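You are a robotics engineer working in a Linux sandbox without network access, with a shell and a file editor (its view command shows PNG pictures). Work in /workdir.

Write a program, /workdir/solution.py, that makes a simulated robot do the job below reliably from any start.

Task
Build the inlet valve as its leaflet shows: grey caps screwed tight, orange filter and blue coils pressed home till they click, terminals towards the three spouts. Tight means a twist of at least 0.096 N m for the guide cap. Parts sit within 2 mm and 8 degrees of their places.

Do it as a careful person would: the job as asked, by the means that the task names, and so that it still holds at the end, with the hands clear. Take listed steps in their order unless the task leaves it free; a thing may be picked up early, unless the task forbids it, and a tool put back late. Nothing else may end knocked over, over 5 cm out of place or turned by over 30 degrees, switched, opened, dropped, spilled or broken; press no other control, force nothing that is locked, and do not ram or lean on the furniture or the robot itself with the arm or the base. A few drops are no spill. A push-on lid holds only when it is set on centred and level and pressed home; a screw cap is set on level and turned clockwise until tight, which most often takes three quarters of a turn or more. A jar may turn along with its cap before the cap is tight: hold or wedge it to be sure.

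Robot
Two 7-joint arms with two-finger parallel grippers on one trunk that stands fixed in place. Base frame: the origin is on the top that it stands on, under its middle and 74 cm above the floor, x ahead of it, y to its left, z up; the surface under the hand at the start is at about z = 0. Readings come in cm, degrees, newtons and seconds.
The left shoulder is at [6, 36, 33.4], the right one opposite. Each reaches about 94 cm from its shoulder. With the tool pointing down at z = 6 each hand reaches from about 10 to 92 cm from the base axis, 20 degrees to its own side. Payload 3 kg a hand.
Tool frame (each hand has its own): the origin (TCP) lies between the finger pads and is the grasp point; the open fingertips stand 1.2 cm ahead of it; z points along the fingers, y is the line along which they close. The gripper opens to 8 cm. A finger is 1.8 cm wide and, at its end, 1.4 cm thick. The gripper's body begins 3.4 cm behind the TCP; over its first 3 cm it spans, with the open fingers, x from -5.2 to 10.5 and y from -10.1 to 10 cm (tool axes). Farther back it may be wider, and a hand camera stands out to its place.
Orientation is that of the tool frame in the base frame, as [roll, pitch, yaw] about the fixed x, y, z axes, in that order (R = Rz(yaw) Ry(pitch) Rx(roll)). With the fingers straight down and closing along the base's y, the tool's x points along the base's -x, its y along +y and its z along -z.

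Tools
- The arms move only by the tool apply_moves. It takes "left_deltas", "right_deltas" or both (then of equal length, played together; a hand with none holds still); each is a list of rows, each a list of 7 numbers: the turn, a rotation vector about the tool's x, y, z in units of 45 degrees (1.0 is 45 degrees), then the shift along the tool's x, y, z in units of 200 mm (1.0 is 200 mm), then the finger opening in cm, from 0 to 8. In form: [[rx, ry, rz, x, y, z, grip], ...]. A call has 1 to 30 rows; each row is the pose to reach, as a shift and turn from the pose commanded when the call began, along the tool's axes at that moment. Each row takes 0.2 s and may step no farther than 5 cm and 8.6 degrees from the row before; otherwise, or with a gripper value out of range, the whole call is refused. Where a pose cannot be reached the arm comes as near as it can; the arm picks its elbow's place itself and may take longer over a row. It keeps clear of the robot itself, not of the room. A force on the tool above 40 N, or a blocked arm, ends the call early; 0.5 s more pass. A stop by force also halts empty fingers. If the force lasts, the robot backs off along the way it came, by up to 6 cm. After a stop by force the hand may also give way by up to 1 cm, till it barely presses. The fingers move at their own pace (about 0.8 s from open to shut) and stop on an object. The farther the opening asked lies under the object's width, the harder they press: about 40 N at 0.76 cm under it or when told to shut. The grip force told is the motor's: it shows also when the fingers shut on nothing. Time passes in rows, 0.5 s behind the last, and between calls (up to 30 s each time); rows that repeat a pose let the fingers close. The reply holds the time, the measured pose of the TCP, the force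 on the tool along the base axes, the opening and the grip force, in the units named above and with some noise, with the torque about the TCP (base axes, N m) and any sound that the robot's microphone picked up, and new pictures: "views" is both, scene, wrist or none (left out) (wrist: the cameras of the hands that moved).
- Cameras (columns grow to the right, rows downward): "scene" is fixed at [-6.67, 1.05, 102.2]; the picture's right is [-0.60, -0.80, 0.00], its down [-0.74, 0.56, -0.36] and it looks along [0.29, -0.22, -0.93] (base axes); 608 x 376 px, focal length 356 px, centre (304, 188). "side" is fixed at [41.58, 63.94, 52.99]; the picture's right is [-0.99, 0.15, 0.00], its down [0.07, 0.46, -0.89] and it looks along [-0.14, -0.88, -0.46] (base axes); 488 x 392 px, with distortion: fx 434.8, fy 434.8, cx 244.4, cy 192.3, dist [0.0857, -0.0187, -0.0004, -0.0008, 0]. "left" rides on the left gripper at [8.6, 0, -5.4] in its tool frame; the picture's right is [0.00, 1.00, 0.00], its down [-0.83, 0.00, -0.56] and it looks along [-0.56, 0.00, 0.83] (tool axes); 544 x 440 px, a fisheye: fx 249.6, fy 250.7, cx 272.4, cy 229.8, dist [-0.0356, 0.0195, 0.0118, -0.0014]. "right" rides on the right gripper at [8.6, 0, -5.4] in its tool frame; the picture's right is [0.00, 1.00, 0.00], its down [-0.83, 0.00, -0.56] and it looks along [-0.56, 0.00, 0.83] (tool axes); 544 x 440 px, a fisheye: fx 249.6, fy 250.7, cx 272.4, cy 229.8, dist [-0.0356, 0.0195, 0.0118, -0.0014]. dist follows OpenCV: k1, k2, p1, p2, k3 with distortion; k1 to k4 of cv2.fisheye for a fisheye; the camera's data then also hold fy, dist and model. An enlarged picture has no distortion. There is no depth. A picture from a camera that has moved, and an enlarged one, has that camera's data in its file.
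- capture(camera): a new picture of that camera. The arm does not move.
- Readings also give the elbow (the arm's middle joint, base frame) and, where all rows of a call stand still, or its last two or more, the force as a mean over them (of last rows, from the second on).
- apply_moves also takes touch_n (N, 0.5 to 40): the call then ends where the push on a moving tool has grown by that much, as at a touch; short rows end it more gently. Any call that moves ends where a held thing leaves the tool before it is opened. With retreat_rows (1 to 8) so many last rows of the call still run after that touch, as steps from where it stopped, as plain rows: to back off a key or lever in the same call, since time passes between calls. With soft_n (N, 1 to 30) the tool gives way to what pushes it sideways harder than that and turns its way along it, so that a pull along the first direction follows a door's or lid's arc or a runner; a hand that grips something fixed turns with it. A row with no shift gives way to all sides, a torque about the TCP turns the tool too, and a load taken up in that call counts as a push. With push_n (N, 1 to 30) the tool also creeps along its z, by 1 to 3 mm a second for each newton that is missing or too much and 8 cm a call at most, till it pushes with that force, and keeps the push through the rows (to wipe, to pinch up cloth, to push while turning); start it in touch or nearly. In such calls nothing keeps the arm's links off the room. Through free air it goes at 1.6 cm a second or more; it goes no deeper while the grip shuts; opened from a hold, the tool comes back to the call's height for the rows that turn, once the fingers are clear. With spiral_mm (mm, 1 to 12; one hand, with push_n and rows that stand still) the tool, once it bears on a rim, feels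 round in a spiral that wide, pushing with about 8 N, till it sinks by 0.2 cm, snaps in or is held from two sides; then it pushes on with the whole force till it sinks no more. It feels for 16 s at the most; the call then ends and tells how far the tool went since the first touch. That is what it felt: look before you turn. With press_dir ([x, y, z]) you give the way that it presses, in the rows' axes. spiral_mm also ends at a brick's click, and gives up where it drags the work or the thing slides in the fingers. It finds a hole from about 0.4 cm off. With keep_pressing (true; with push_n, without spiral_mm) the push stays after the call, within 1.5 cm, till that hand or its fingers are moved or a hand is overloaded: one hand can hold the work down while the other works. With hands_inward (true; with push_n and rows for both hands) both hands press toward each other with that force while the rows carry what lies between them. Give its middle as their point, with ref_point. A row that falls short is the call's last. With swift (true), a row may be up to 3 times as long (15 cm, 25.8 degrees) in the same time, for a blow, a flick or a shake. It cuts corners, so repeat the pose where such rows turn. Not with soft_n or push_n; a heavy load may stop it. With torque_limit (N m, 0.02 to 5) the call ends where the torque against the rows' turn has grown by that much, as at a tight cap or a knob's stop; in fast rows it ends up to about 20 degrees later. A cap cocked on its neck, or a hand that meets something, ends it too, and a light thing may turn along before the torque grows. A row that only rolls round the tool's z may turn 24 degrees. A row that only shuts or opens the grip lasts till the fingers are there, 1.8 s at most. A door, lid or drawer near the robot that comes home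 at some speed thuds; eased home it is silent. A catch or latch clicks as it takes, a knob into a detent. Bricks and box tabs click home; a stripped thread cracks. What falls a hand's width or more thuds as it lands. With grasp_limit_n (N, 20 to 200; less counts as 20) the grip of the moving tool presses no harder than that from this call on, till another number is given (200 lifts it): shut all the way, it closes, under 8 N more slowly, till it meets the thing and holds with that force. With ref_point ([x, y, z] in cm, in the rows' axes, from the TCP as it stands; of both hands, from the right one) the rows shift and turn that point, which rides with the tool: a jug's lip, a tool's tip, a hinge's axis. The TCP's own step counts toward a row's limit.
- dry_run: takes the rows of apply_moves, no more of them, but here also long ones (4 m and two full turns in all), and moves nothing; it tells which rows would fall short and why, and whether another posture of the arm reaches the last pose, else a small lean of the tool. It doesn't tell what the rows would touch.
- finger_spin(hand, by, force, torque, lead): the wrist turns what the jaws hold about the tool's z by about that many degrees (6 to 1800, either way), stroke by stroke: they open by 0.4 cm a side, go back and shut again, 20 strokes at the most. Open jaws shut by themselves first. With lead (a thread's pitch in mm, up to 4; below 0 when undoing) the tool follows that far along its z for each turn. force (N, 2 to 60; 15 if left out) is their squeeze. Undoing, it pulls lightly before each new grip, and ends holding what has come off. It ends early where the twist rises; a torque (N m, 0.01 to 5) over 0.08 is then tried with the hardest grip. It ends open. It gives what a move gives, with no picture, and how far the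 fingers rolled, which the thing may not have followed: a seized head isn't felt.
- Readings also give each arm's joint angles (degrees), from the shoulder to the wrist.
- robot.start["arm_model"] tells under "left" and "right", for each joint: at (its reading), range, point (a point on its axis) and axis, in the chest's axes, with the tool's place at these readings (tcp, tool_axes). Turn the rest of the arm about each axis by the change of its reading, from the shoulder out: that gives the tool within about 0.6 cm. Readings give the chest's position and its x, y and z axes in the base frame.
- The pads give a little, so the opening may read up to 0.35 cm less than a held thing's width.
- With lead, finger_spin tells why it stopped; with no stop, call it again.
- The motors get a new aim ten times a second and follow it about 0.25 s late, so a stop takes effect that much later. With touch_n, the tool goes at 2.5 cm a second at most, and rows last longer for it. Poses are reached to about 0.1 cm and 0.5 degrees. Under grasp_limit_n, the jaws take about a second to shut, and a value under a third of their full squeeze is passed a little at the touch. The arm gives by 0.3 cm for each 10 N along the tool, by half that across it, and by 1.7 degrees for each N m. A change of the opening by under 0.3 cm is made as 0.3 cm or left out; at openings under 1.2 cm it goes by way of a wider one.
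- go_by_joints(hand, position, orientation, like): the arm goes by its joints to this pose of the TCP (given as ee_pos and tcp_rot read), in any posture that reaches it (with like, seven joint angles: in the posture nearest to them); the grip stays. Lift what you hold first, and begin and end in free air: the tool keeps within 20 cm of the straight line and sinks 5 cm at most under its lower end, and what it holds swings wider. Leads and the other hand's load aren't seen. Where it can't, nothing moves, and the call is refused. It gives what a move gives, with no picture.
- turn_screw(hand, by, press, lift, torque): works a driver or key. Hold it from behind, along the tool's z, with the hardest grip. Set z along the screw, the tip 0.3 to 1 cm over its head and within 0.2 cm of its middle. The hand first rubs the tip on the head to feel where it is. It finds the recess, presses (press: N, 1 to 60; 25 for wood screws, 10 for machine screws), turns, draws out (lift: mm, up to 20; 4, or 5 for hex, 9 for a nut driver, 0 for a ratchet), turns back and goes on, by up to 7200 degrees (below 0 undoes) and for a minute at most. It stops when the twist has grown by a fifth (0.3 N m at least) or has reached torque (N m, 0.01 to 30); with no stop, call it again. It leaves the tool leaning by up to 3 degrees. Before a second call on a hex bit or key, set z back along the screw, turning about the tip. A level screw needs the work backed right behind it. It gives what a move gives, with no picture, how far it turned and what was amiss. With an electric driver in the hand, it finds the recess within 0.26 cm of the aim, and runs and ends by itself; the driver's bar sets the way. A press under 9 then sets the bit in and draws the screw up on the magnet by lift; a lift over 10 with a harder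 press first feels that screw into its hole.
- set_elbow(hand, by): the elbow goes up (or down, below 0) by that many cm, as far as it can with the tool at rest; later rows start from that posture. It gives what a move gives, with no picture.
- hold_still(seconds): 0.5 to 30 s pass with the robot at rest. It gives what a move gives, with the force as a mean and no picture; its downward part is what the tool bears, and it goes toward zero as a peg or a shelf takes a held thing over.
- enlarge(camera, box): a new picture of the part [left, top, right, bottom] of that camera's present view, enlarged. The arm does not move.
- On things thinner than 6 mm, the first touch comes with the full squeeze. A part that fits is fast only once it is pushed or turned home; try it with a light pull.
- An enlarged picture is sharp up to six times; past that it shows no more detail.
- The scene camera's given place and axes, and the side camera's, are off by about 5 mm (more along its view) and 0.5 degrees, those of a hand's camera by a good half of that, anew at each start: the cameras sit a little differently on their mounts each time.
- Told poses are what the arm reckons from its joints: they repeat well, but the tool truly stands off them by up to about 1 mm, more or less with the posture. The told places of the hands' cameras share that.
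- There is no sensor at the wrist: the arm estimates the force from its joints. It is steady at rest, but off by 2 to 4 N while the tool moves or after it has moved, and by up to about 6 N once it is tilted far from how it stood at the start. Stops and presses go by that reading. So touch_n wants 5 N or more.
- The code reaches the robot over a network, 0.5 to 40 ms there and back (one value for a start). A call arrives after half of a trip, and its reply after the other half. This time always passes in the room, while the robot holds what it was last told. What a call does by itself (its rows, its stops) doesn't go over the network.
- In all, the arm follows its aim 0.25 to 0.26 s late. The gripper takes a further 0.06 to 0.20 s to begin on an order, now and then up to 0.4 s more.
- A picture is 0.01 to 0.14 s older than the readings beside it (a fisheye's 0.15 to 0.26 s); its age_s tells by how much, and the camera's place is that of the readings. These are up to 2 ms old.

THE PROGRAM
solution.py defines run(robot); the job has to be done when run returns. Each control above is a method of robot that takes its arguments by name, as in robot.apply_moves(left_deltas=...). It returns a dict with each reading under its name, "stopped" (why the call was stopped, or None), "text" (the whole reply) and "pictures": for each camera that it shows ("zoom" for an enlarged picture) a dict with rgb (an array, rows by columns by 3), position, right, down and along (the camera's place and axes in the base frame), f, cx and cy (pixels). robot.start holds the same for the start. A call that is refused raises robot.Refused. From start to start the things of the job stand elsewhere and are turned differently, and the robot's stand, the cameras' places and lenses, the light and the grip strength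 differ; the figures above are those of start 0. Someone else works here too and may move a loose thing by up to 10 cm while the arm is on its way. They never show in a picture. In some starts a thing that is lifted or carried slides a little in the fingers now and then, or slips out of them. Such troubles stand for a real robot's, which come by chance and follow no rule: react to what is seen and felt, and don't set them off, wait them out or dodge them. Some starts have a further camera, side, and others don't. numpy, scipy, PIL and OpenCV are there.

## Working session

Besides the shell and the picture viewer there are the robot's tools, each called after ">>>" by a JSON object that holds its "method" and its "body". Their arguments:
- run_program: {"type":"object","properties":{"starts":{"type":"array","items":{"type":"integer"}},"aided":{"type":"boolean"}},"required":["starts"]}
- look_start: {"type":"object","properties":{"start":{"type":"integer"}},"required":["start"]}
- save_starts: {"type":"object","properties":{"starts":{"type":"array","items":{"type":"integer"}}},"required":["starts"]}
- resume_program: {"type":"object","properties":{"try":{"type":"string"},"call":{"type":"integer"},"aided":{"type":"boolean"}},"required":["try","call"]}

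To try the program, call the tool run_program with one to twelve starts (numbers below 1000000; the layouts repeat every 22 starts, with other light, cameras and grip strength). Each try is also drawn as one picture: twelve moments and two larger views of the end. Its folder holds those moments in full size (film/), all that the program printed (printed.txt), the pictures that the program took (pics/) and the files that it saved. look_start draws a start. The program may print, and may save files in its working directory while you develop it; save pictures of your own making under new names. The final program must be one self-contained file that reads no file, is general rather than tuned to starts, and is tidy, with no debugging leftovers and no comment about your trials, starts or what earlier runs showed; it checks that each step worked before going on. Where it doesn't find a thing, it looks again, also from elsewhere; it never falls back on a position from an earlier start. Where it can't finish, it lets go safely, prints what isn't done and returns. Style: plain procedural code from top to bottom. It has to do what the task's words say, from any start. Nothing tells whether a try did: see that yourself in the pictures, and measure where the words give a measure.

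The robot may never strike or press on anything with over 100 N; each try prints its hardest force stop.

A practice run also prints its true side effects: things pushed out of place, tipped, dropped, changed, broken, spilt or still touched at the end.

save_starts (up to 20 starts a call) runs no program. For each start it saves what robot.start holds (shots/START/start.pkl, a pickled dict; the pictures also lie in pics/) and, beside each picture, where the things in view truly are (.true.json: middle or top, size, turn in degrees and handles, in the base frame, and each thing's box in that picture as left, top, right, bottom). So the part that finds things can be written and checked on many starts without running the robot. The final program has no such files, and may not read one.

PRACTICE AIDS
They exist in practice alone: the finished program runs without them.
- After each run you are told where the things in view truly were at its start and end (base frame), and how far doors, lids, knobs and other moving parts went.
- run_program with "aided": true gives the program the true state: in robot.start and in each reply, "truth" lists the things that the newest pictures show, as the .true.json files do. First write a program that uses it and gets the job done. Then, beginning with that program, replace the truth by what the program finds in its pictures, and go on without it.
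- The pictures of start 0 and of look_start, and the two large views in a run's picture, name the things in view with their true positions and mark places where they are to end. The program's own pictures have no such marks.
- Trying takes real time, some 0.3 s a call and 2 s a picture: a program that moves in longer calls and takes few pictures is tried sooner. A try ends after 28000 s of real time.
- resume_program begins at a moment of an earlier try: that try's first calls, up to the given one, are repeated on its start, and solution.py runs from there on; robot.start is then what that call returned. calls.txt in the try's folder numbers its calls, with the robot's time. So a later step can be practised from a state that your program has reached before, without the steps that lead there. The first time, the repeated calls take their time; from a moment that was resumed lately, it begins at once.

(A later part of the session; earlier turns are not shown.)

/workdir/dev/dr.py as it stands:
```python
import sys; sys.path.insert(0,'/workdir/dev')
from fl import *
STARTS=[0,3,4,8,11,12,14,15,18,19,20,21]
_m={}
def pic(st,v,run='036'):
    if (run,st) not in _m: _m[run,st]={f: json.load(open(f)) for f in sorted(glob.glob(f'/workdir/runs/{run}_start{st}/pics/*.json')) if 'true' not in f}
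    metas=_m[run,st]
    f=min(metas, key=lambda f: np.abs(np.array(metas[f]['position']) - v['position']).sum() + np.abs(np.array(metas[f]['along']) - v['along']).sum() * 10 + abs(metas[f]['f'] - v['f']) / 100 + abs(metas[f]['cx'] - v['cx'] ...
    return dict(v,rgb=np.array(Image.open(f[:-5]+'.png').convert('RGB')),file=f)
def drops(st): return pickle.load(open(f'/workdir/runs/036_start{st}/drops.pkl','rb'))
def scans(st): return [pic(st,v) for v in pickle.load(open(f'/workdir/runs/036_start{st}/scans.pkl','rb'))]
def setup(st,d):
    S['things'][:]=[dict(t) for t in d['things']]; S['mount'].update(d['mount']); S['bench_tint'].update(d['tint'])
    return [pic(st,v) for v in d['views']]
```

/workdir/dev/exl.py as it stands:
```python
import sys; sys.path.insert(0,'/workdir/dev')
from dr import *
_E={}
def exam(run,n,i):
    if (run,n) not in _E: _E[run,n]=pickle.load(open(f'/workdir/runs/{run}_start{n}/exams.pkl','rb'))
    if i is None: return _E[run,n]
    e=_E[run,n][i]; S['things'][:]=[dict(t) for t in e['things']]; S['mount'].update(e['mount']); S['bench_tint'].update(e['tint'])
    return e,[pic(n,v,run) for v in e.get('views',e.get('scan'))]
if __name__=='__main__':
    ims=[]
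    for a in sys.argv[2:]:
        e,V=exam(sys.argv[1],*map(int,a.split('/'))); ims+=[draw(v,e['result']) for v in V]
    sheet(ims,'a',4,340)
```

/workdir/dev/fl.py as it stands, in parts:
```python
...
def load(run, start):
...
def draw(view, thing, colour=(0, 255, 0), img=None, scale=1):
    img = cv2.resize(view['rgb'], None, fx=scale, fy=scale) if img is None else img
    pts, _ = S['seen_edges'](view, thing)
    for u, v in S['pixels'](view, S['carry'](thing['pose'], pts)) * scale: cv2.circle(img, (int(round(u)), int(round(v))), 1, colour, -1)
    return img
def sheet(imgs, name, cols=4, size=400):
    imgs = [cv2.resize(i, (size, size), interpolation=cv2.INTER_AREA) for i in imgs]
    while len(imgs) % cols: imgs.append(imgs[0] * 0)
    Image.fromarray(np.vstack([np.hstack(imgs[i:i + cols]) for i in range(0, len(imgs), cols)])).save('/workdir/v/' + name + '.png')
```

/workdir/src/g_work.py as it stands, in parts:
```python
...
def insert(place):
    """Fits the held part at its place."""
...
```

View /workdir/runs/043_start54/film.png

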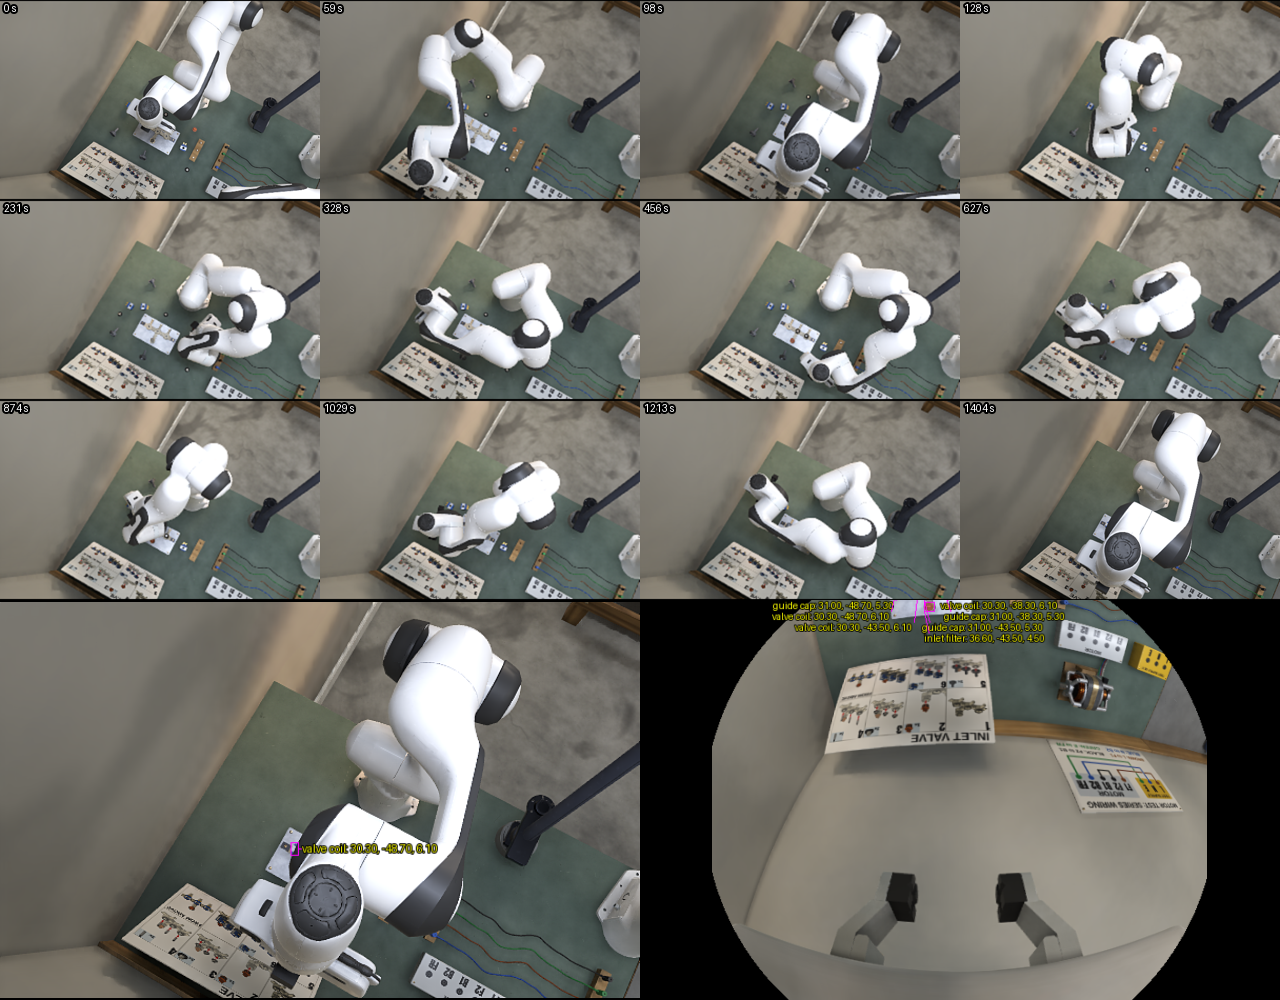

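```bash
cd /workdir && sed -n 466,530p runs/043_start50/log.txt | sed -E 's/  +/ /g' | cut -c1-250
```

```text
 #433 740s ap r n8 {'touch_n': 8} [ 43.32 -18.18 6.73] q[ 126 -42 -112 146 -72 41 -46] F[-1.0, -0.4, 0.0] op 2.76 0.1
 #434 741s ap r n3 {'touch_n': 8} [ 43.29 -18.19 4.17] q[ 130 -45 -118 145 -77 39 -43] F[0.0, -0.6, 0.3] op 2.76 0.0
 #435 742s ap r n3 {'touch_n': 8} [ 43.32 -18.12 3.83] q[ 131 -45 -118 144 -78 39 -42] F[-0.1, -0.5, 0.2] op 2.76 0.1
 #436 744s ap r n1 {'grasp_limit_n': 200} [ 43.32 -18.12 3.83] q[ 131 -45 -118 144 -78 39 -42] F[0.0, -0.4, 0.2] op 1.09 31.8
 #437 745s ap r n2 {'touch_n': 15} [ 43.32 -18.15 5.8 ] q[ 128 -43 -114 146 -74 40 -44] F[-0.7, 0.1, -1.4] op 1.09 31.8
 #438 746s ap r n3 [ 43.33 -18.19 14.01] q[111 -39 -92 149 -60 47 -53] F[-0.4, -0.5, -1.0] op 1.09 31.9
 fit[102] look_at_held cap share 0.69 at [ 43.28 -18.14 12.47] tilt 0.9 moved [-0.08 0.1 0. ] [-0.01 0.58 -0. ] 
STEP #440
INSERT ('cap', 0.0, 0.0) #440
 #441 752s go r dq 0 [46.94 0.38 32.89] q[118 -44 -81 139 20 25 -51] F[-3.2, 0.5, -2.1] op 1.09 32.6
 #442 754s go r dq 0 [49.44 3.44 40.61] q[121 -46 -75 134 59 15 -49] F[-3.0, 1.0, -2.9] op 1.09 32.3
 #443 755s go r dq 0 [49.6 3.82 41.79] q[122 -46 -73 132 69 12 -49] F[-3.3, 1.3, -2.8] op 1.09 32.6
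 #444 756s go r dq 1 [49.44 4.26 42.84] q[122 -46 -72 131 79 10 -49] F[-2.1, 1.0, -4.4] op 1.09 32.2
 #445 757s go r dq 1 [49.02 4.62 43.72] q[123 -46 -70 130 89 8 -48] F[-3.3, 1.7, -4.4] op 1.09 32.4
 #446 758s go r dq 4 [48.11 5.01 44.46] q[122 -44 -68 129 100 8 -47] F[-2.6, 1.9, -5.2] op 1.09 31.9
 #447 760s go r dq 6 [ 29.12 -45.47 11.98] q[ 86 -15 -98 155 146 -27 -56] F[0.2, 0.5, -1.6] op 1.09 32.3
 fit[103] check_fitted plunger share 0.82 at [ 30.98 -38.59 5.29] tilt 1.8 moved [ 0.02 -0.02 0.09] [ 1.28 -1.41 -0. ] 
 fit[104] seen_shift valve share 0.89 at [ 32.34 -38.61 2.13] tilt 0.1 moved [-0.03 -0.04 -0.04] [-0.01 -0. -0.01] 
 #451 763s ap r n3 [ 30.9 -38.58 11.96] q[ 104 -15 -100 154 147 -28 -41] F[-0.3, -0.6, -1.1] op 1.09 31.9
 #452 764s ap r n2 {'touch_n': 8} [ 30.98 -38.59 10.67] q[ 111 -16 -106 155 143 -26 -36] F[0.2, 0.1, 0.3] op 1.09 32.4
 fit[105] look_at_held cap share 0.77 at [ 30.88 -38.73 9.16] tilt 1.4 moved [-0.17 -0.05 -0.02] [-0.26 -1.44 -0. ] 
 goal [ 30.93 -38.63 6.69]
 #455 766s ap r n1 {'touch_n': 8} [ 30.92 -38.68 9.99] q[ 113 -16 -108 155 141 -24 -34] F[0.3, 0.5, -0.3] op 1.09 32.1
 #456 770s ap r n29 {'touch_n': 6} [ 30.97 -38.68 8.69] q[ 121 -17 -115 156 135 -23 -28] F[0.1, 0.9, 2.9] op 1.09 32.2 stopped in row 13 (right hand): TOUCH
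 #457 774s ap r n3 {'push_n': 10, 'spiral_mm': 3} [ 31.11 -38.75 7.48] q[ 125 -19 -119 156 130 -21 -23] F[-0.7, 0.2, 1.2] op 1.09 31.8 the right tool went since the first touch: [0.13, -0.08, -1.12] stopped in row 3 (right hand): it sank and bears ag
 #458 791s ap r n3 {'push_n': 10, 'spiral_mm': 5} [ 31.43 -38.34 7.39] q[ 124 -21 -117 156 127 -23 -18] F[-4.2, 3.2, 8.1] op 1.09 32.1 the right tool went since the first touch: [0.34, 0.42, -0.09]
 LEFT cap [0.5 0.29 0.7 ] False
!! the cap does not go in
 #460 795s ap r n5 {'touch_n': 15} [ 31.55 -38.34 11.87] q[104 -19 -98 154 140 -30 -33] F[0.2, -0.1, -1.6] op 1.09 32.4
STEP #460
INSERT ('cap', 0.0, 0.0) #460
 #461 799s go r dq 5 [ 44.54 -17.86 24.82] q[107 -34 -78 135 151 -26 -45] F[-1.5, -0.3, -1.8] op 1.09 32.1
 #462 800s go r dq 6 [ 29.13 -45.45 12.04] q[ 86 -15 -98 154 146 -28 -56] F[0.2, 0.5, -0.5] op 1.09 31.9
 fit[106] check_fitted plunger share 0.34 at [ 30.92 -38.57 5.25] tilt 2.4 moved [-0.03 0. 0.05] [ 1.29 -2.1 -0. ] 
!! a plunger is not at its place
STEP #465
PUT cap at [ 43. -22. 0.] lean 0 tilt 0 cost 5.3 goal z 3.83 #465
 #466 REFUSED go_by_joints was refused: it found no way there; nothing moved [ 111. 48. -108. 166. 72. 43. -36.]
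 #467 REFUSED go_by_joints was refused: it found no way there; nothing moved [ 98. 16. -103. 160. 109. 8. -46.]
 #468 805s go r dq 3 [ 35.45 -50.19 12.58] q[ 90 1 -98 158 126 -10 -49] F[-0.4, -0.4, -2.4] op 1.09 32.4
 #469 806s go r dq 4 [ 40.93 -50.06 15.18] q[ 97 20 -101 161 108 12 -43] F[0.0, 0.3, -2.4] op 1.09 31.4
 #470 808s go r dq 1 [ 40.18 -43.76 17.88] q[ 110 48 -108 166 72 44 -37] F[1.0, -0.3, -1.3] op 1.09 31.9
 #471 809s go r dq 1 [ 43.1 -21.95 13.97] q[120 32 -91 153 53 41 -17] F[-1.1, -1.1, -0.9] op 1.09 31.7
 #472 813s ap r n9 {'touch_n': 8} [ 42.99 -22.07 5.88] q[ 95 33 -62 150 68 32 -26] F[-1.0, -1.3, -0.1] op 1.09 32.1
 fit[107] look_at_held cap share 0.73 at [ 42.96 -22.16 4.45] tilt 1.8 moved [ 0.01 -0.09 -0.09] [-0.1 1.68 0. ] 
 #475 818s ap r n16 {'touch_n': 6} [ 43.04 -22.04 3.75] q[ 90 36 -56 148 73 30 -30] F[-0.3, 0.1, 0.7] op 1.09 32.1 stopped in row 16 (right hand): TOUCH
 #476 819s ap r n1 [ 43.04 -22.03 3.74] q[ 90 36 -56 148 73 30 -30] F[-0.2, 0.1, 0.4] op 1.79 0.0
 #477 820s ap r n1 [ 43.05 -22.04 3.74] q[ 90 36 -56 148 73 30 -30] F[-0.2, 0.1, 0.5] op 4.6 0.0
 #478 821s ap r n2 [ 43.03 -22.04 5.78] q[ 94 33 -61 150 67 30 -26] F[-0.2, 0.8, -1.2] op 4.6 0.0
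 #479 822s ap r n2 {'touch_n': 15} [ 43.01 -22. 7.68] q[ 99 30 -67 151 62 31 -22] F[0.4, -0.4, -1.4] op 4.6 0.1
 #480 824s ap r n3 [ 43.01 -22.04 14.11] q[121 29 -92 154 50 39 -14] F[0.8, -0.6, -1.3] op 4.6 0.1
STEP #480
 #481 825s ap r n1 [ 43.02 -22.03 14.08] q[121 29 -92 154 50 39 -14] F[0.4, -0.4, -1.1] op 7.98 0.0
 #482 827s go r dq 0 [ 38.99 -43.12 13.99] q[ 103 36 -102 163 58 43 -52] F[0.1, -0.1, -1.1] op 7.98 0.0
 #485 829s ap r n4 [ 38.91 -34.11 13.96] q[ 118 42 -101 164 63 47 -39] F[-1.2, -1.1, -0.4] op 7.98 0.1
EXAM[2] plunger n1 share 0.56 at [ 31.08 -38.57 5.14] tilt 6 True 1s
 #488 831s ap r n1 [ 38.91 -34.12 13.96] q[ 118 42 -101 164 63 47 -40] F[-1.1, -1.0, -0.5] op 7.98 0.1
 #489 834s go r dq 2 [ 39. -35.5 30.61] q[ 44 -11 -58 133 20 100 -18] F[-2.6, 0.9, -1.4] op 7.98 0.0
 #490 837s go r dq 0 [ 38.13 -37.06 32.66] q[-26 -18 23 135 4 96 -8] F[-0.6, 1.2, -0.2] op 7.98 0.0
CAND[3] plunger 4 0.66[ 53.2 -42.9] 0.57[ 53. -22.4] 0.44[ 53. -21.2] 0.41[ 54.4 -54.1] []
 #494 842s ap r n1 [ 38.12 -37.05 32.66] q[-26 -18 23 135 4 96 -8] F[-0.7, 1.2, 0.0] op 7.98 0.0
 #495 844s go r dq 11 [ 21.47 -56.87 13.13] q[-79 2 42 155 -27 71 -14] F[0.0, 0.9, -0.2] op 7.98 0.0
 #496 845s go r dq 4 [ 34.65 -54.01 9.9 ] q[-91 13 63 150 -35 54 0] F[-2.1, -0.6, 0.8] op 7.98 0.0
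 #497 847s go r dq 2 [ 48.95 -47.26 14.01] q[-99 26 80 145 -44 39 17] F[-0.1, -1.3, -1.4] op 7.98 0.0
 #500 849s ap r n4 [ 48.87 -38.18 14.04] q[-92 23 83 148 -42 36 27] F[0.8, -2.1, -0.2] op 7.98 0.1
```

```bash
cd /workdir && echo == 57; sed -n 84,125p runs/043_start57/log.txt | sed -E 's/  +/ /g' | cut -c1-220; echo == 46; sed -n 86,125p runs/043_start46/log.txt | sed -E 's/  +/ /g' | cut -c1-220
```

```text
== 57
 fit[47] find diaphragm share 0.97 at [28.38 6.87 0.65] tilt 0.0 moved [-0.01 0.03 -0. ] [0. 0. 0.07] 
 fit[48] find diaphragm share 0.88 at [ 15.42 -16.04 0.65] tilt 0.0 moved [ 0.02 -0.04 -0. ] [-0. 0. 0.04] 
 fit[49] find diaphragm share 0.89 at [ 21.98 -32.02 0.65] tilt 0.0 moved [-0.03 0.02 -0. ] [0. 0. 0.04] 
 fit[50] find diaphragm share 0.90 at [ 21.98 -32.03 0.65] tilt 0.0 moved [-0.02 -0. -0. ] [0. 0. 0.04] 
BUILDER ['left', 'right'] {'left': (array([-0.09, 0.19, 0.16]), array([ 0.12, -0.23, 0.19])), 'right': (array([-0.11, -0.16, -0.39]), array([-0.14, 0.1 , -0.21]))} -59.199999999999996 73.0 15 real 545
STEP #76
TAKE coil right at [ 18.17 -51.22 1.4 ] hold 0 0 ((-1, 0), (1, 0), False) lean 10 fits False cost 22.3 open 8.0 way 2 h12 #76 real 963
 #77 145s ap r n1 [ 27.46 -17.44 12.05] q[ -82 -16 114 148 -149 -29 66] F[-1.7, 0.1, -1.6] op 7.99 0.0
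 #78 149s go r dq 2 [50.86 -8.58 34.02] q[-22 -24 51 152 -29 -2 6] F[-2.3, -0.3, -1.0] op 7.99 0.1
 #79 152s go r dq 2 [ 46.6 -15.7 37.43] q[ 34 -32 -10 156 95 25 -56] F[-2.6, 1.2, -0.2] op 7.99 0.1
 #80 154s go r dq 1 [ 19.96 -51.55 11.94] q[ 24 -9 -45 169 133 -22 -56] F[1.0, 0.6, -1.0] op 7.99 0.1
 search look_at coil 0.98 [ 18.17 -51.22 1.4 ] off 0.00 tilt 0
 fit[51] look_at coil share 0.84 at [ 18.17 -51.25 1.4 ] tilt 0.0 moved [ 0.01 -0.03 0. ] [-0.02 -0. -1.47] 
 #83 157s ap r n1 [ 19.98 -51.65 12.02] q[ 24 -8 -46 168 134 -22 -57] F[-1.9, 0.7, 0.4] op 7.99 0.1
 #84 161s ap r n7 {'touch_n': 8} [ 19.96 -51.61 5.92] q[ 15 13 -38 164 148 -4 -68] F[-1.3, 0.6, -0.1] op 7.99 0.1 the right forearm leant on something, up to 14 N stopped in row 7 (right hand): the arm was blocked
!! the right hand was stopped in row 7 (right hand): the arm was blocked; the commanded pose is now the measured one
 #86 166s ap r n7 {'touch_n': 15} [ 19.93 -51.56 12.03] q[ 19 -7 -41 168 136 -22 -59] F[-0.7, 0.3, -0.3] op 7.99 0.1
STEP #86
TAKE coil right at [ 18.17 -51.25 1.4 ] hold 0 20 ((0, 0), (0, 10), False) lean 10 fits False cost 17.1 open 5.8 way 2 h12 #86 real 1074
 #87 196s ap r n1 [ 19.94 -51.56 12.01] q[ 19 -7 -41 168 136 -22 -59] F[-0.7, 0.2, -0.3] op 5.81 0.1
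 #88 198s go r dq 2 [ 28.04 -50.21 18.54] q[ 18 -27 -33 166 132 -26 -72] F[-2.9, 0.5, -0.2] op 5.81 0.0
 #89 199s go r dq 1 [ 18.38 -50.37 12.01] q[ -2 -2 -17 167 144 -24 -82] F[-1.3, 0.6, -0.5] op 5.81 0.1
 search look_at coil 0.93 [ 18.17 -51.25 1.4 ] off 0.00 tilt 0
 fit[52] look_at coil share 0.84 at [ 18.17 -51.25 1.4 ] tilt 0.0 moved [-0. 0. 0.] [-0.02 0.01 -1.18] 
 #92 202s ap r n1 [ 18.37 -50.4 11.99] q[ -2 -2 -17 167 144 -24 -82] F[-1.4, 0.4, -0.5] op 5.81 0.2
 #93 202s ap r n1 [ 18.41 -50.49 12. ] q[ -2 -2 -17 167 143 -24 -82] F[-0.6, 0.1, 0.2] op 5.81 0.2
 #94 205s ap r n7 {'touch_n': 8} [ 18.32 -50.48 5.46] q[ 21 16 -30 169 127 -6 -53] F[-1.9, 2.1, 0.5] op 5.81 0.0
 #95 207s ap r n3 {'touch_n': 8} [ 18.46 -50.43 3.02] q[ 25 25 -32 167 130 1 -53] F[-1.6, 1.0, 0.4] op 5.81 0.0
 #96 208s ap r n4 {'touch_n': 8} [ 18.46 -50.43 2.43] q[ 26 27 -32 166 131 3 -53] F[0.2, 0.1, 1.6] op 5.81 0.0
 #97 210s ap r n1 {'grasp_limit_n': 200} [ 18.4 -50.45 2.58] q[ 26 26 -33 167 131 3 -54] F[0.5, 0.6, 3.9] op 3.16 29.7
 #98 211s ap r n2 {'touch_n': 15} [ 18.35 -50.44 4.48] q[ 23 19 -31 169 127 -3 -52] F[-0.7, -1.5, -0.2] op 3.16 29.8
 #99 212s ap r n3 [ 18.41 -50.38 11.95] q[-10 -2 -9 167 144 -24 -83] F[-1.0, 1.5, -0.5] op 3.16 29.4
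 fit[53] look_at_held coil share 0.54 at [ 18.32 -51.14 10.83] tilt 9.5 moved [ 0.02 -0.01 -0.08] [-0.36 0.04 0.26] 
STEP #101
PUT coil at [43. -6. 0.] lean 10 tilt 2 cost 4.6 goal z 2.61 #101
 #102 REFUSED go_by_joints was refused: it found no way there; nothing moved [-21. -25. 36. 157. 98. 16. -41.]
 #103 218s go r dq 4 [ 39.52 -46.88 18.18] q[-15 -13 12 161 125 -4 -66] F[-1.9, 1.8, -0.8] op 3.16 29.4
 #104 220s go r dq 2 [ 50.18 -30.36 28.39] q[-19 -24 34 157 98 16 -42] F[-2.6, -1.4, 0.0] op 3.16 29.4
 #105 223s go r dq 1 [42.28 -5.6 14.01] q[-58 -30 106 143 38 32 47] F[-2.4, -0.6, 0.2] op 3.16 29.5
 #106 227s ap r n10 {'touch_n': 8} [42.36 -5.6 4.62] q[-80 -38 132 139 52 22 39] F[-3.0, 1.2, -2.0] op 3.16 29.3
 fit[54] look_at_held coil share 0.57 at [42.94 -5.91 3.52] tilt 0.9 moved [ 0.09 0.01 -0.11] [-0.72 -1.51 0.68] 
 #109 233s ap r n16 {'touch_n': 6} [42.39 -5.63 2.51] q[-83 -40 136 137 56 20 37] F[-1.8, 1.4, -0.2] op 3.16 29.3 stopped in row 16 (right hand): TOUCH
== 46
 fit[51] find diaphragm share 0.91 at [42.27 -7.01 0.65] tilt 0.0 moved [ 0.03 -0.02 -0. ] [-0. 0. 0.02] 
 fit[52] find diaphragm share 0.91 at [42.27 -7.01 0.65] tilt 0.0 moved [ 0.04 -0.03 -0. ] [-0. 0. 0.02] 
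BUILDER ['left', 'right'] {'left': (array([0.1 , 0.02, 0.07]), array([-0.17, 0.21, -0.03])), 'right': (array([-0.16, 0.07, -0.13]), array([ 0.49, -0.01, -0.08]))} -59.199999999999996 73.0 15 real 555
STEP #74
TAKE cap right at [ 12.16 -49.41 1.31] hold 2 5 ((1, 0.65), (0, -20), False) lean -0 fits False cost 42.6 open 4.7 way 2 h9 #74 real 782
 #75 145s ap r n1 [ 27.45 -17.38 12.04] q[ -81 -17 113 148 -147 -29 64] F[-1.2, 0.5, 0.5] op 4.71 0.0
 #76 150s go r dq 3 [51.79 -9.55 33.53] q[-28 -15 58 157 -2 -27 63] F[-3.0, 2.1, -2.0] op 4.71 0.1
 #77 154s go r dq 2 [ 30.79 -36.53 17.39] q[ 19 -15 8 166 138 -25 67] F[0.1, 0.2, 0.5] op 4.71 0.1
 #78 156s go r dq 3 [ 13.95 -49.66 8.96] q[ 6 9 -21 170 139 -19 81] F[0.2, -0.7, 0.4] op 4.71 0.1
 search look_at cap 0.84 [ 12.34 -49.34 1.31] off 0.20 tilt 110
 fit[53] look_at cap share 0.70 at [ 12.35 -49.41 1.27] tilt 109.8 moved [ 0.01 -0.07 -0.04] [-0.5 0.47 2.22] 
 #81 158s ap r n1 [ 13.99 -49.65 8.96] q[ 6 9 -21 170 139 -19 81] F[0.2, -0.7, 0.3] op 4.71 0.1
 #82 159s ap r n1 [ 14.21 -49.55 9.08] q[ 6 8 -20 170 139 -19 79] F[-0.7, 1.9, -1.7] op 4.71 0.0
 #83 160s ap r n2 {'touch_n': 8} [ 14.14 -49.59 7.21] q[ 9 14 -21 170 136 -14 85] F[-0.1, 1.6, 0.9] op 4.71 0.1
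 #84 162s ap r n3 {'touch_n': 8} [ 14.14 -49.58 4.6 ] q[ 16 22 -24 169 136 -7 90] F[-0.6, 1.3, 0.4] op 4.71 0.0
 #85 163s ap r n3 {'touch_n': 8} [ 14.16 -49.57 4.19] q[ 17 24 -24 168 136 -6 90] F[0.0, 1.2, 0.5] op 4.71 0.0
 #86 164s ap r n1 {'grasp_limit_n': 200} [ 14.17 -49.64 4.51] q[ 15 23 -23 168 136 -8 90] F[3.6, -2.1, 12.6] op 0.75 32.1
 #87 165s ap r n2 {'touch_n': 15} [ 14.13 -49.75 4.93] q[ 14 22 -23 168 135 -9 89] F[0.7, -1.0, 7.0] op 0.52 32.4 stopped in row 2 (right hand): the force on the tool passed its limit at 40 N (the readings are from after
!! the right hand was stopped in row 2 (right hand): the force on the tool passed its limit at 40 N (the readings are from after the stop); the commanded pose is now the measured one
 #89 170s ap r n8 {'touch_n': 15} [ 14.1 -49.66 11.76] q[ 4 1 -20 170 141 -26 73] F[-0.7, 0.8, -1.0] op 0.36 32.0
STEP #89
PUT cap at [41. 0. 0.] lean -0 tilt 90 cost 20.4 goal z 4.48 #89
 #90 193s go r dq 0 [ 38.05 -44.38 23.6 ] q[ 11 -18 -5 156 135 -26 83] F[-2.0, 0.2, 0.3] op 0.36 32.5
 #91 194s go r dq 2 [ 44.98 -37.54 35.24] q[ 14 -27 2 148 134 -25 85] F[-0.7, 1.4, -1.4] op 0.36 31.6
 #92 196s go r dq 0 [ 46.28 -29.47 48.99] q[ 19 -36 9 141 129 -25 92] F[-2.6, 0.4, -1.0] op 0.36 31.4
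 #93 REFUSED go_by_joints was refused: it found no way there; nothing moved [108. 17. -59. 140. 26. 34. 58.]
 #94 REFUSED go_by_joints was refused: it found no way there; nothing moved [ 63. -10. -25. 140. 77. 5. 75.]
 #95 198s go r dq 2 [ 53.29 -19.78 43.15] q[ 39 -23 -7 140 105 -10 82] F[-2.5, -2.0, -0.8] op 0.36 31.9
 #96 200s go r dq 3 [52.89 -7.47 33.11] q[ 60 -10 -22 140 78 5 74] F[-0.2, 0.5, 2.3] op 0.36 31.9
 #97 202s go r dq 3 [39.09 -0.96 13.97] q[105 16 -56 140 24 34 59] F[-1.2, 2.1, -0.5] op 0.36 31.8
 #98 205s ap r n8 {'touch_n': 8} [39.16 -0.96 6.51] q[ 92 27 -40 138 40 27 48] F[-0.7, 0.8, -0.5] op 0.36 32.0
!! the cap has left the fingers
 #101 211s ap r n6 {'touch_n': 15} [39.13 -0.83 11.97] q[102 19 -52 140 29 32 56] F[-0.1, 1.4, 0.0] op 0.36 32.1
STEP #101
 #102 212s ap l n1 [48.91 35.99 65.7 ] q[ 0 -25 0 100 0 90 0] F[0.1, 0.0, -0.3] op 8.01 0.1
 #103 216s go r dq 0 [ 48.93 -36. 65.79] q[ 0 -25 0 100 0 90 0] F[-1.6, 3.2, -1.5] op 0.36 32.7
 #104 218s go l dq 3 [38.05 9.97 32.67] q[-12 -6 42 123 20 93 24] F[-0.5, -0.4, 1.8] op 8.01 0.2
CAND[0] cap 0 []
 #108 220s ap l n1 [38.05 9.98 32.67] q[-12 -6 42 123 20 93 23] F[-0.5, -0.5, 2.0] op 8.01 0.0
 #109 222s go l dq 0 [ 33.1 -14.05 32.66] q[ 7 25 54 99 10 84 58] F[-0.4, -0.1, 1.0] op 8.01 0.0
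```

```bash
cd /workdir && sed -n 530,790p runs/043_start50/log.txt | grep -v "^  #" | sed -E 's/  +/ /g' | cut -c1-200; echo == 46; sed -n 125,200p runs/043_start46/log.txt | sed -E 's/  +/ /g' | cut -c1-170 | grep -v " go " | head -50; grep -c "leant" runs/04[0-3]_start*/log.txt | grep -v ":0"; grep -h "leant" runs/04[0-3]_start*/log.txt | sed -E 's/  +/ /g' | cut -c1-230
```

```text
EXAM[4] plunger n7 share 0.31 at [ 52.68 -42.23 1.28] tilt 43 True 6s
EXAM[5] plunger n7 share 0.52 at [ 52.79 -23.01 0.33] tilt 90 True 6s
CAND[6] plunger 4 0.52[ 53.3 -42.1] 0.52[ 27.6 -74.8] 0.48[ 49.4 -40.2] 0.42[ 39.5 -74.7] []
CAND[7] plunger 7 0.84[ 29.2 -15.9] 0.80[ 29.2 -15.9] 0.76[ 25.2 -15.9] 0.58[ 52.7 -24.6] 0.54[ 35. -16.] 0.45[50.4 3.1] []
EXAM[8] plunger n14 share 0.25 at [ 30.07 -14.95 2.98] tilt 24 True 11s
EXAM[9] plunger n14 share 0.31 at [ 25.24 -16.01 1.49] tilt 0 True 8s
EXAM[10] plunger n7 share 0.56 at [ 52.83 -24.13 0.32] tilt 90 True 4s
CAND[11] plunger 0 []
EXAM[12] plunger n1 share 0.27 at [ 33.48 -15.99 1.67] tilt 6 True 0s
EXAM[13] plunger n1 share 0.27 at [ 29.26 -16.03 1.94] tilt 7 True 0s
EXAM[14] plunger n1 share 0.27 at [ 25.24 -16. 2.06] tilt 0 True 0s
CAND[15] plunger 37 0.71[ 53.2 -44.6] 0.71[ 53.1 -30.8] 0.69[ 53.3 -47.4] 0.69[ 53.1 -30.8] 0.69[ 53.2 -39.1] 0.65[ 53.4 -53.1] []
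EXAM[16] plunger n7 share 0.38 at [ 53.36 -46.45 0.34] tilt 90 True 5s
EXAM[17] plunger n7 share 0.42 at [ 53.26 -31.22 0.35] tilt 90 True 4s
CAND[18] plunger 36 0.71[ 53.6 -57.4] 0.71[ 53.3 -47.1] 0.71[ 53.5 -54.5] 0.69[ 53.3 -40. ] 0.69[ 53.5 -60.5] 0.69[ 31.6 -49.1] []
EXAM[19] plunger n7 share 0.32 at [ 53.42 -57.43 0.32] tilt 90 True 4s
EXAM[20] plunger n7 share 0.48 at [ 53.57 -46.93 0.34] tilt 90 True 5s
EXAM[21] plunger n7 share 0.30 at [ 52.76 -56.54 1.45] tilt 38 True 5s
CAND[22] plunger 43 0.69[ 52.9 -31.6] 0.69[ 35.1 -16. ] 0.68[ 53.1 -39.2] 0.66[ 26. -29.4] 0.65[ 23.4 -15.9] 0.64[ 38.5 -38.7] []
CAND[23] plunger 74 0.78[50.5 2.5] 0.78[28.7 3.4] 0.77[24.8 2.1] 0.77[24.8 2.3] 0.74[33.2 9.7] 0.74[28.8 -0.3] []
EXAM[24] plunger n7 share 0.09 at [49.69 4.25 0.32] tilt 90 True 4s
EXAM[25] plunger n7 share 0.15 at [28.52 4.96 0.32] tilt 90 True 4s
EXAM[26] plunger n7 share 0.27 at [24.84 1.95 0.32] tilt 90 True 6s
CAND[27] plunger 76 0.75[55.7 13.5] 0.75[33.2 10.1] 0.75[33.2 9.9] 0.74[29.3 10.5] 0.74[32.2 29.8] 0.74[25.5 10.4] []
EXAM[28] plunger n7 share 0.21 at [55.17 11.91 0.32] tilt 90 True 8s
EXAM[29] plunger n7 share 0.14 at [33.37 10.41 0.33] tilt 90 True 5s
EXAM[30] plunger n7 share 0.28 at [29.27 10.13 0.33] tilt 90 True 5s
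!! there is no way to take a plunger
STEP #689
CAND[31] plunger 3 0.67[ 53.2 -42.9] 0.57[ 53. -22.4] 0.54[ 53.1 -35.2] []
EXAM[32] plunger n7 share 0.32 at [ 52.61 -42.41 1.36] tilt 43 True 5s
EXAM[33] plunger n7 share 0.48 at [ 52.86 -23.02 0.32] tilt 90 True 5s
CAND[34] plunger 7 0.84[ 29.2 -15.9] 0.81[ 29.2 -15.9] 0.75[ 25.2 -15.9] 0.59[ 52.7 -24.7] 0.55[ 35. -16.7] 0.45[45.8 1.6] []
EXAM[35] plunger n14 share 0.25 at [ 29.2 -16.02 2.18] tilt 6 True 11s
EXAM[36] plunger n14 share 0.28 at [ 25.26 -16.04 1.52] tilt 0 True 7s
EXAM[37] plunger n7 share 0.51 at [ 52.84 -24.13 0.33] tilt 90 True 5s
CAND[38] plunger 0 []
CAND[39] plunger 5 0.55[ 46.5 -41.1] 0.53[ 53.3 -42.2] 0.53[ 48.8 -74.8] 0.51[ 49.5 -40.3] 0.38[ 41.6 -41.2] []
EXAM[40] plunger n7 share 0.00 at [ 46.1 -41.55 1.6 ] tilt 0 True 5s
EXAM[41] plunger n1 share 0.30 at [ 33.5 -15.96 2.24] tilt 9 True 0s
EXAM[42] plunger n1 share 0.32 at [ 29.29 -15.95 2.21] tilt 9 True 1s
EXAM[43] plunger n1 share 0.71 at [ 31.05 -38.55 5.2 ] tilt 7 True 1s
TAKE plunger right at [ 31.05 -38.55 5.2 ] hold 0 0 ((0, 0), (0, 0), False) lean -0 fits True cost 7.6 open 2.3 way 2 h12 #778 real 2647
 fit[108] look_at plunger share 0.77 at [ 31.04 -38.58 5.2 ] tilt 6.8 moved [-0.01 -0.03 -0. ] [ 0. -0. -2.25] 
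 fit[109] look_at_held plunger share 0.43 at [ 30.94 -38.59 11.08] tilt 6.9 moved [-0.07 0.03 -0.05] [ 0.2 -0.44 0.02] 
STEP #791
INSERT ('plunger', 0.0, 0.0) #791
 fit[110] check_fitted diaphragm share 0.92 at [ 30.95 -38.56 4. ] tilt 1.2 moved [-0.01 0.01 0.19] [-1.05 0.38 -0.16] 
 fit[111] seen_shift diaphragm share 0.88 at [ 30.91 -38.61 3.86] tilt 0.1 moved [-0.04 -0.03 0.05] [-0.01 0. 0. ] 
 fit[112] look_at_held plunger share 0.53 at [ 30.92 -38.58 7.33] tilt 0.8 moved [-0.01 0.01 -0.03] [0.24 0.84 0.02] 
 goal [ 30.9 -38.65 6.24]
 LEFT plunger [ 0.07 -0.02 -0.13] True
 fit[113] check_fitted plunger share 0.77 at [ 30.9 -38.6 5.24] tilt 0.7 moved [-0.01 0.01 -0.01] [-0.51 0.36 -0.01] 
STEP #806
TAKE cap right at [ 43.03 -22.06 2.33] hold 0 0 ((0, 0), (0, 0), False) lean -0 fits True cost 3.7 open 2.8 way 2 h14 #806 real 2703
 search look_at cap 0.81 [ 42.92 -22.09 2.33] off 0.11 tilt 0
 fit[114] look_at cap share 0.72 at [ 42.98 -22.12 2.32] tilt 0.0 moved [ 0.06 -0.04 -0. ] [-0.01 -0.02 -0.09] 
 fit[115] look_at_held cap share 0.74 at [ 43.01 -22.08 12.49] tilt 1.3 moved [-0.03 -0.08 0.01] [-0.16 1.43 0. ] 
STEP #820
INSERT ('cap', 0.0, 0.0) #820
 fit[116] check_fitted plunger share 0.90 at [ 30.91 -38.63 5.18] tilt 1.9 moved [-0.04 -0.05 -0.03] [ 1.55 -1.17 -0. ] 
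 fit[117] seen_shift valve share 0.89 at [ 32.36 -38.61 2.13] tilt 0.1 moved [-0. -0.04 -0.04] [-0.01 0. -0.02] 
 fit[118] look_at_held cap share 0.81 at [ 30.86 -38.79 9.11] tilt 1.0 moved [-0.21 -0.03 -0.04] [-0.29 -0.93 -0. ] 
 goal [ 31. -38.45 6.62]
 LEFT cap [0.02 0.04 0.38] True
STEP #856
TAKE cap right at [ 43.53 -31.06 1.31] hold 0 0 ((0, 0), (0, 0), False) lean 10 fits False cost 6.4 open 2.8 way 2 h14 #856 real 2846
 search look_at cap 0.66 [ 43.63 -31.01 1.31] off 0.11 tilt 110
 fit[119] look_at cap share 0.78 at [ 43.52 -31.03 1.38] tilt 110.2 moved [-0.11 -0.02 0.07] [ 0.22 0.45 -4.28] 
== 46
CAND[1] cap 0 []
 #113 224s ap r n1 [ 48.96 -35.98 65.72] q[ 0 -25 0 100 0 90 0] F[-3.1, 2.1, 0.4] op 8.01 0.0 heard: thud, thud
CAND[2] cap 2 0.79[ 37.2 -38.8] 0.46[ 36. -37.] []
 #119 232s ap r n1 [ 38.08 -36.97 32.74] q[-27 -18 24 135 4 96 -7] F[1.7, 1.8, 2.4] op 8.01 0.0
 #123 236s ap r n4 [ 37.19 -46.78 14.09] q[-80 -34 74 164 55 40 33] F[-0.5, 0.9, 1.2] op 8.01 0.1
EXAM[3] cap n7 share 0.63 at [ 37.36 -38.76 2.33] tilt 0 True 5s
TAKE filter left at [ 46.12 -16.36 1.4 ] hold 1 0 ((0, 0), (0, 0), False) lean -0 fits True cost 6.3 open 3.1 way 2 h14 #125 real 1024
 #126 246s ap l n1 [48.92 36. 65.71] q[ 0 -25 0 100 0 90 0] F[0.6, 1.0, -0.7] op 3.15 0.1
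 search look_at filter 0.90 [ 46.25 -16.25 1.4 ] off 0.17 tilt 0
 fit[54] look_at filter share 0.87 at [ 46.29 -16.29 1.4 ] tilt 0.0 moved [ 0.03 -0.04 -0. ] [ 0. -0. -2.65] 
 #133 256s ap l n1 [ 46.09 -16.39 13.99] q[ 56 32 -4 102 3 46 64] F[-1.1, -0.3, 1.1] op 3.15 0.1
 #134 256s ap l n1 [ 46.34 -16.32 13.98] q[ 55 33 -3 102 2 46 58] F[-1.5, -0.4, 1.0] op 3.15 0.2
 #135 260s ap l n9 {'touch_n': 8} [ 46.22 -16.21 5.98] q[ 54 41 -2 101 3 38 58] F[-1.3, -0.1, 1.2] op 3.15 0.0
 #136 262s ap l n3 {'touch_n': 8} [ 46.3 -16.25 3.49] q[ 54 44 -2 100 3 36 58] F[-0.6, 0.0, 1.3] op 3.15 0.1
 #137 263s ap l n4 {'touch_n': 8} [ 46.23 -16.31 2.88] q[55 45 -2 99 2 36 58] F[0.3, 0.0, 0.3] op 3.15 0.0
 #138 264s ap l n1 {'grasp_limit_n': 200} [ 46.25 -16.31 2.92] q[55 45 -2 99 2 36 58] F[-0.2, 0.2, 0.5] op 1.4 31.9
 #139 266s ap l n2 {'touch_n': 15} [ 46.28 -16.33 4.9 ] q[ 55 43 -2 100 2 38 58] F[1.1, -0.6, -1.1] op 1.4 32.8
 #140 267s ap l n4 [ 46.28 -16.31 14.03] q[ 55 33 -3 101 2 46 59] F[0.1, -1.4, -2.0] op 1.4 32.1
 fit[55] look_at_held filter share 0.90 at [ 46.44 -16.29 12.44] tilt 0.9 moved [-0.12 -0. 0.06] [ 0.07 -0.81 0. ] 
STEP #142
INSERT ('filter', 5.6, 0.0) #142
 fit[56] seen_shift valve share 0.80 at [ 32.45 -23.39 2.15] tilt 0.1 moved [-0.12 0.14 -0.02] [ 0. 0.06 -0.01] 
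 #146 272s ap l n3 [ 36.75 -23.44 13.94] q[62 34 1 99 -1 47 63] F[0.7, -0.6, 0.4] op 1.4 32.0
 #147 274s ap l n6 {'touch_n': 8} [ 36.6 -23.5 8.62] q[62 39 1 99 -1 41 63] F[-0.3, -0.6, 1.3] op 1.4 31.8
 fit[57] look_at_held filter share 0.86 at [ 36.75 -23.51 7.08] tilt 0.0 moved [-0.09 -0.02 0.04] [-0.18 0. 0.01] 
 goal [ 36.6 -23.4 5.99]
 #150 277s ap l n1 {'touch_n': 8} [ 36.57 -23.37 7.94] q[62 40 1 99 -1 41 64] F[0.0, -1.1, 1.7] op 1.4 31.8
 #151 281s ap l n19 {'touch_n': 6} [ 36.66 -23.43 6.15] q[62 42 1 98 -1 40 64] F[-0.3, -0.2, 1.9] op 1.4 32.0 stopped in row 19 (left hand): TOUCH
 #152 283s ap l n8 {'push_n': 20} [ 36.62 -23.45 6.03] q[62 42 1 98 -1 40 64] F[-4.5, 7.0, 21.1] op 1.4 31.8 heard: snap
 LEFT filter [ 0.02 -0.05 0.04] True
 #153 284s ap l n2 [ 36.61 -23.44 6.03] q[62 42 1 98 -1 39 64] F[-1.9, 2.1, 10.9] op 1.4 32.3
 #154 286s ap l n1 [ 36.61 -23.43 6.02] q[62 42 1 99 -1 39 64] F[-0.7, -0.6, 1.1] op 2.11 0.1
 #155 287s ap l n2 {'touch_n': 15} [ 36.61 -23.41 7.46] q[62 41 1 99 -1 41 64] F[0.9, -1.3, -1.2] op 2.11 0.0
 #156 288s ap l n3 [ 36.66 -23.31 14.01] q[62 34 1 99 -1 47 64] F[-0.9, -1.3, -0.5] op 2.11 0.0
 fit[58] check_fitted filter share 0.87 at [ 36.74 -23.4 4.34] tilt 0.7 moved [ 0.1 -0.01 -0.14] [-0.09 0.68 -0.39] 
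STEP #158
TAKE diaphragm left at [ 20.1 -10.19 0.65] hold 0 0 ((0, 0), (0, 0), False) lean -0 fits True cost 1.9 open 2.8 way 2 h14 #158 real 1080
 #159 292s ap l n1 [ 36.67 -23.33 14.01] q[62 34 1 99 -1 47 64] F[-0.9, -1.3, -0.2] op 2.81 0.0
 search look_at diaphragm 1.01 [ 20.23 -10.22 0.65] off 0.13 tilt 0
 fit[59] look_at diaphragm share 0.91 at [ 20.25 -10.25 0.65] tilt 0.0 moved [ 0.02 -0.03 -0. ] [ 0. -0.01 0.03] 
 #163 297s ap l n1 [ 20.26 -10.19 13.96] q[ 3 23 66 139 -36 37 -7] F[-1.4, -0.6, 0.2] op 2.81 0.0
 #164 301s ap l n10 {'touch_n': 8} [ 20.26 -10.29 4.91] q[ 21 34 46 135 -53 30 5] F[-0.2, -0.6, 1.8] op 2.81 0.0
 #165 302s ap l n3 {'touch_n': 8} [ 20.2 -10.23 2.46] q[ 24 37 41 134 -57 29 8] F[-0.4, -1.4, 1.4] op 2.81 0.0
 #166 304s ap l n4 {'touch_n': 8} [ 20.37 -10.23 1.85] q[ 24 38 40 133 -58 28 8] F[-1.0, -0.1, 1.7] op 2.81 0.0
 #167 306s ap l n1 {'grasp_limit_n': 20} [ 20.25 -10.25 1.94] q[ 24 38 41 133 -58 28 8] F[0.5, 0.1, 1.8] op 0.57 29.7
 #168 307s ap l n2 {'touch_n': 15} [ 20.27 -10.18 3.86] q[ 22 36 44 135 -54 29 5] F[0.3, -0.4, -1.6] op 0.57 19.3
 #169 308s ap l n4 [ 20.3 -10.2 14.01] q[ 4 23 66 139 -35 37 -8] F[-0.6, -1.1, -1.3] op 0.57 19.1
 fit[60] look_at_held diaphragm share 0.77 at [ 20.29 -10.33 12.75] tilt 1.5 moved [-0.1 0.03 -0.06] [ 0.02 1.83 -0.03] 
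STEP #171
INSERT ('diaphragm', 0.0, 0.0) #171
runs/043_start57/log.txt:1
 #84 161s ap r n7 {'touch_n': 8} [ 19.96 -51.61 5.92] q[ 15 13 -38 164 148 -4 -68] F[-1.3, 0.6, -0.1] op 7.99 0.1 the right forearm leant on something, up to 14 N stopped in row 7 (right hand): the arm was blocked
```

```bash
cd /workdir && cat > /tmp/t4.py <<'E'
exec(open('/workdir/dev/fl.py').read())
recs, get = load('043', 50)
imgs = []
for i in (103, 105, 106):
    r = get(i); imgs.append(r['views'][0]['rgb']); imgs.append(draw(r['views'][0], dict(kind=r['kind'], pose=r['end'])))
import sys; sys.path.insert(0, '/workdir/dev')
import exl
e, V = exl.exam('043', 50, 2)
imgs += [v['rgb'] for v in V]
sheet(imgs, 'a', 4, 380)
E
python /tmp/t4.py
```

```text
(no output)
```

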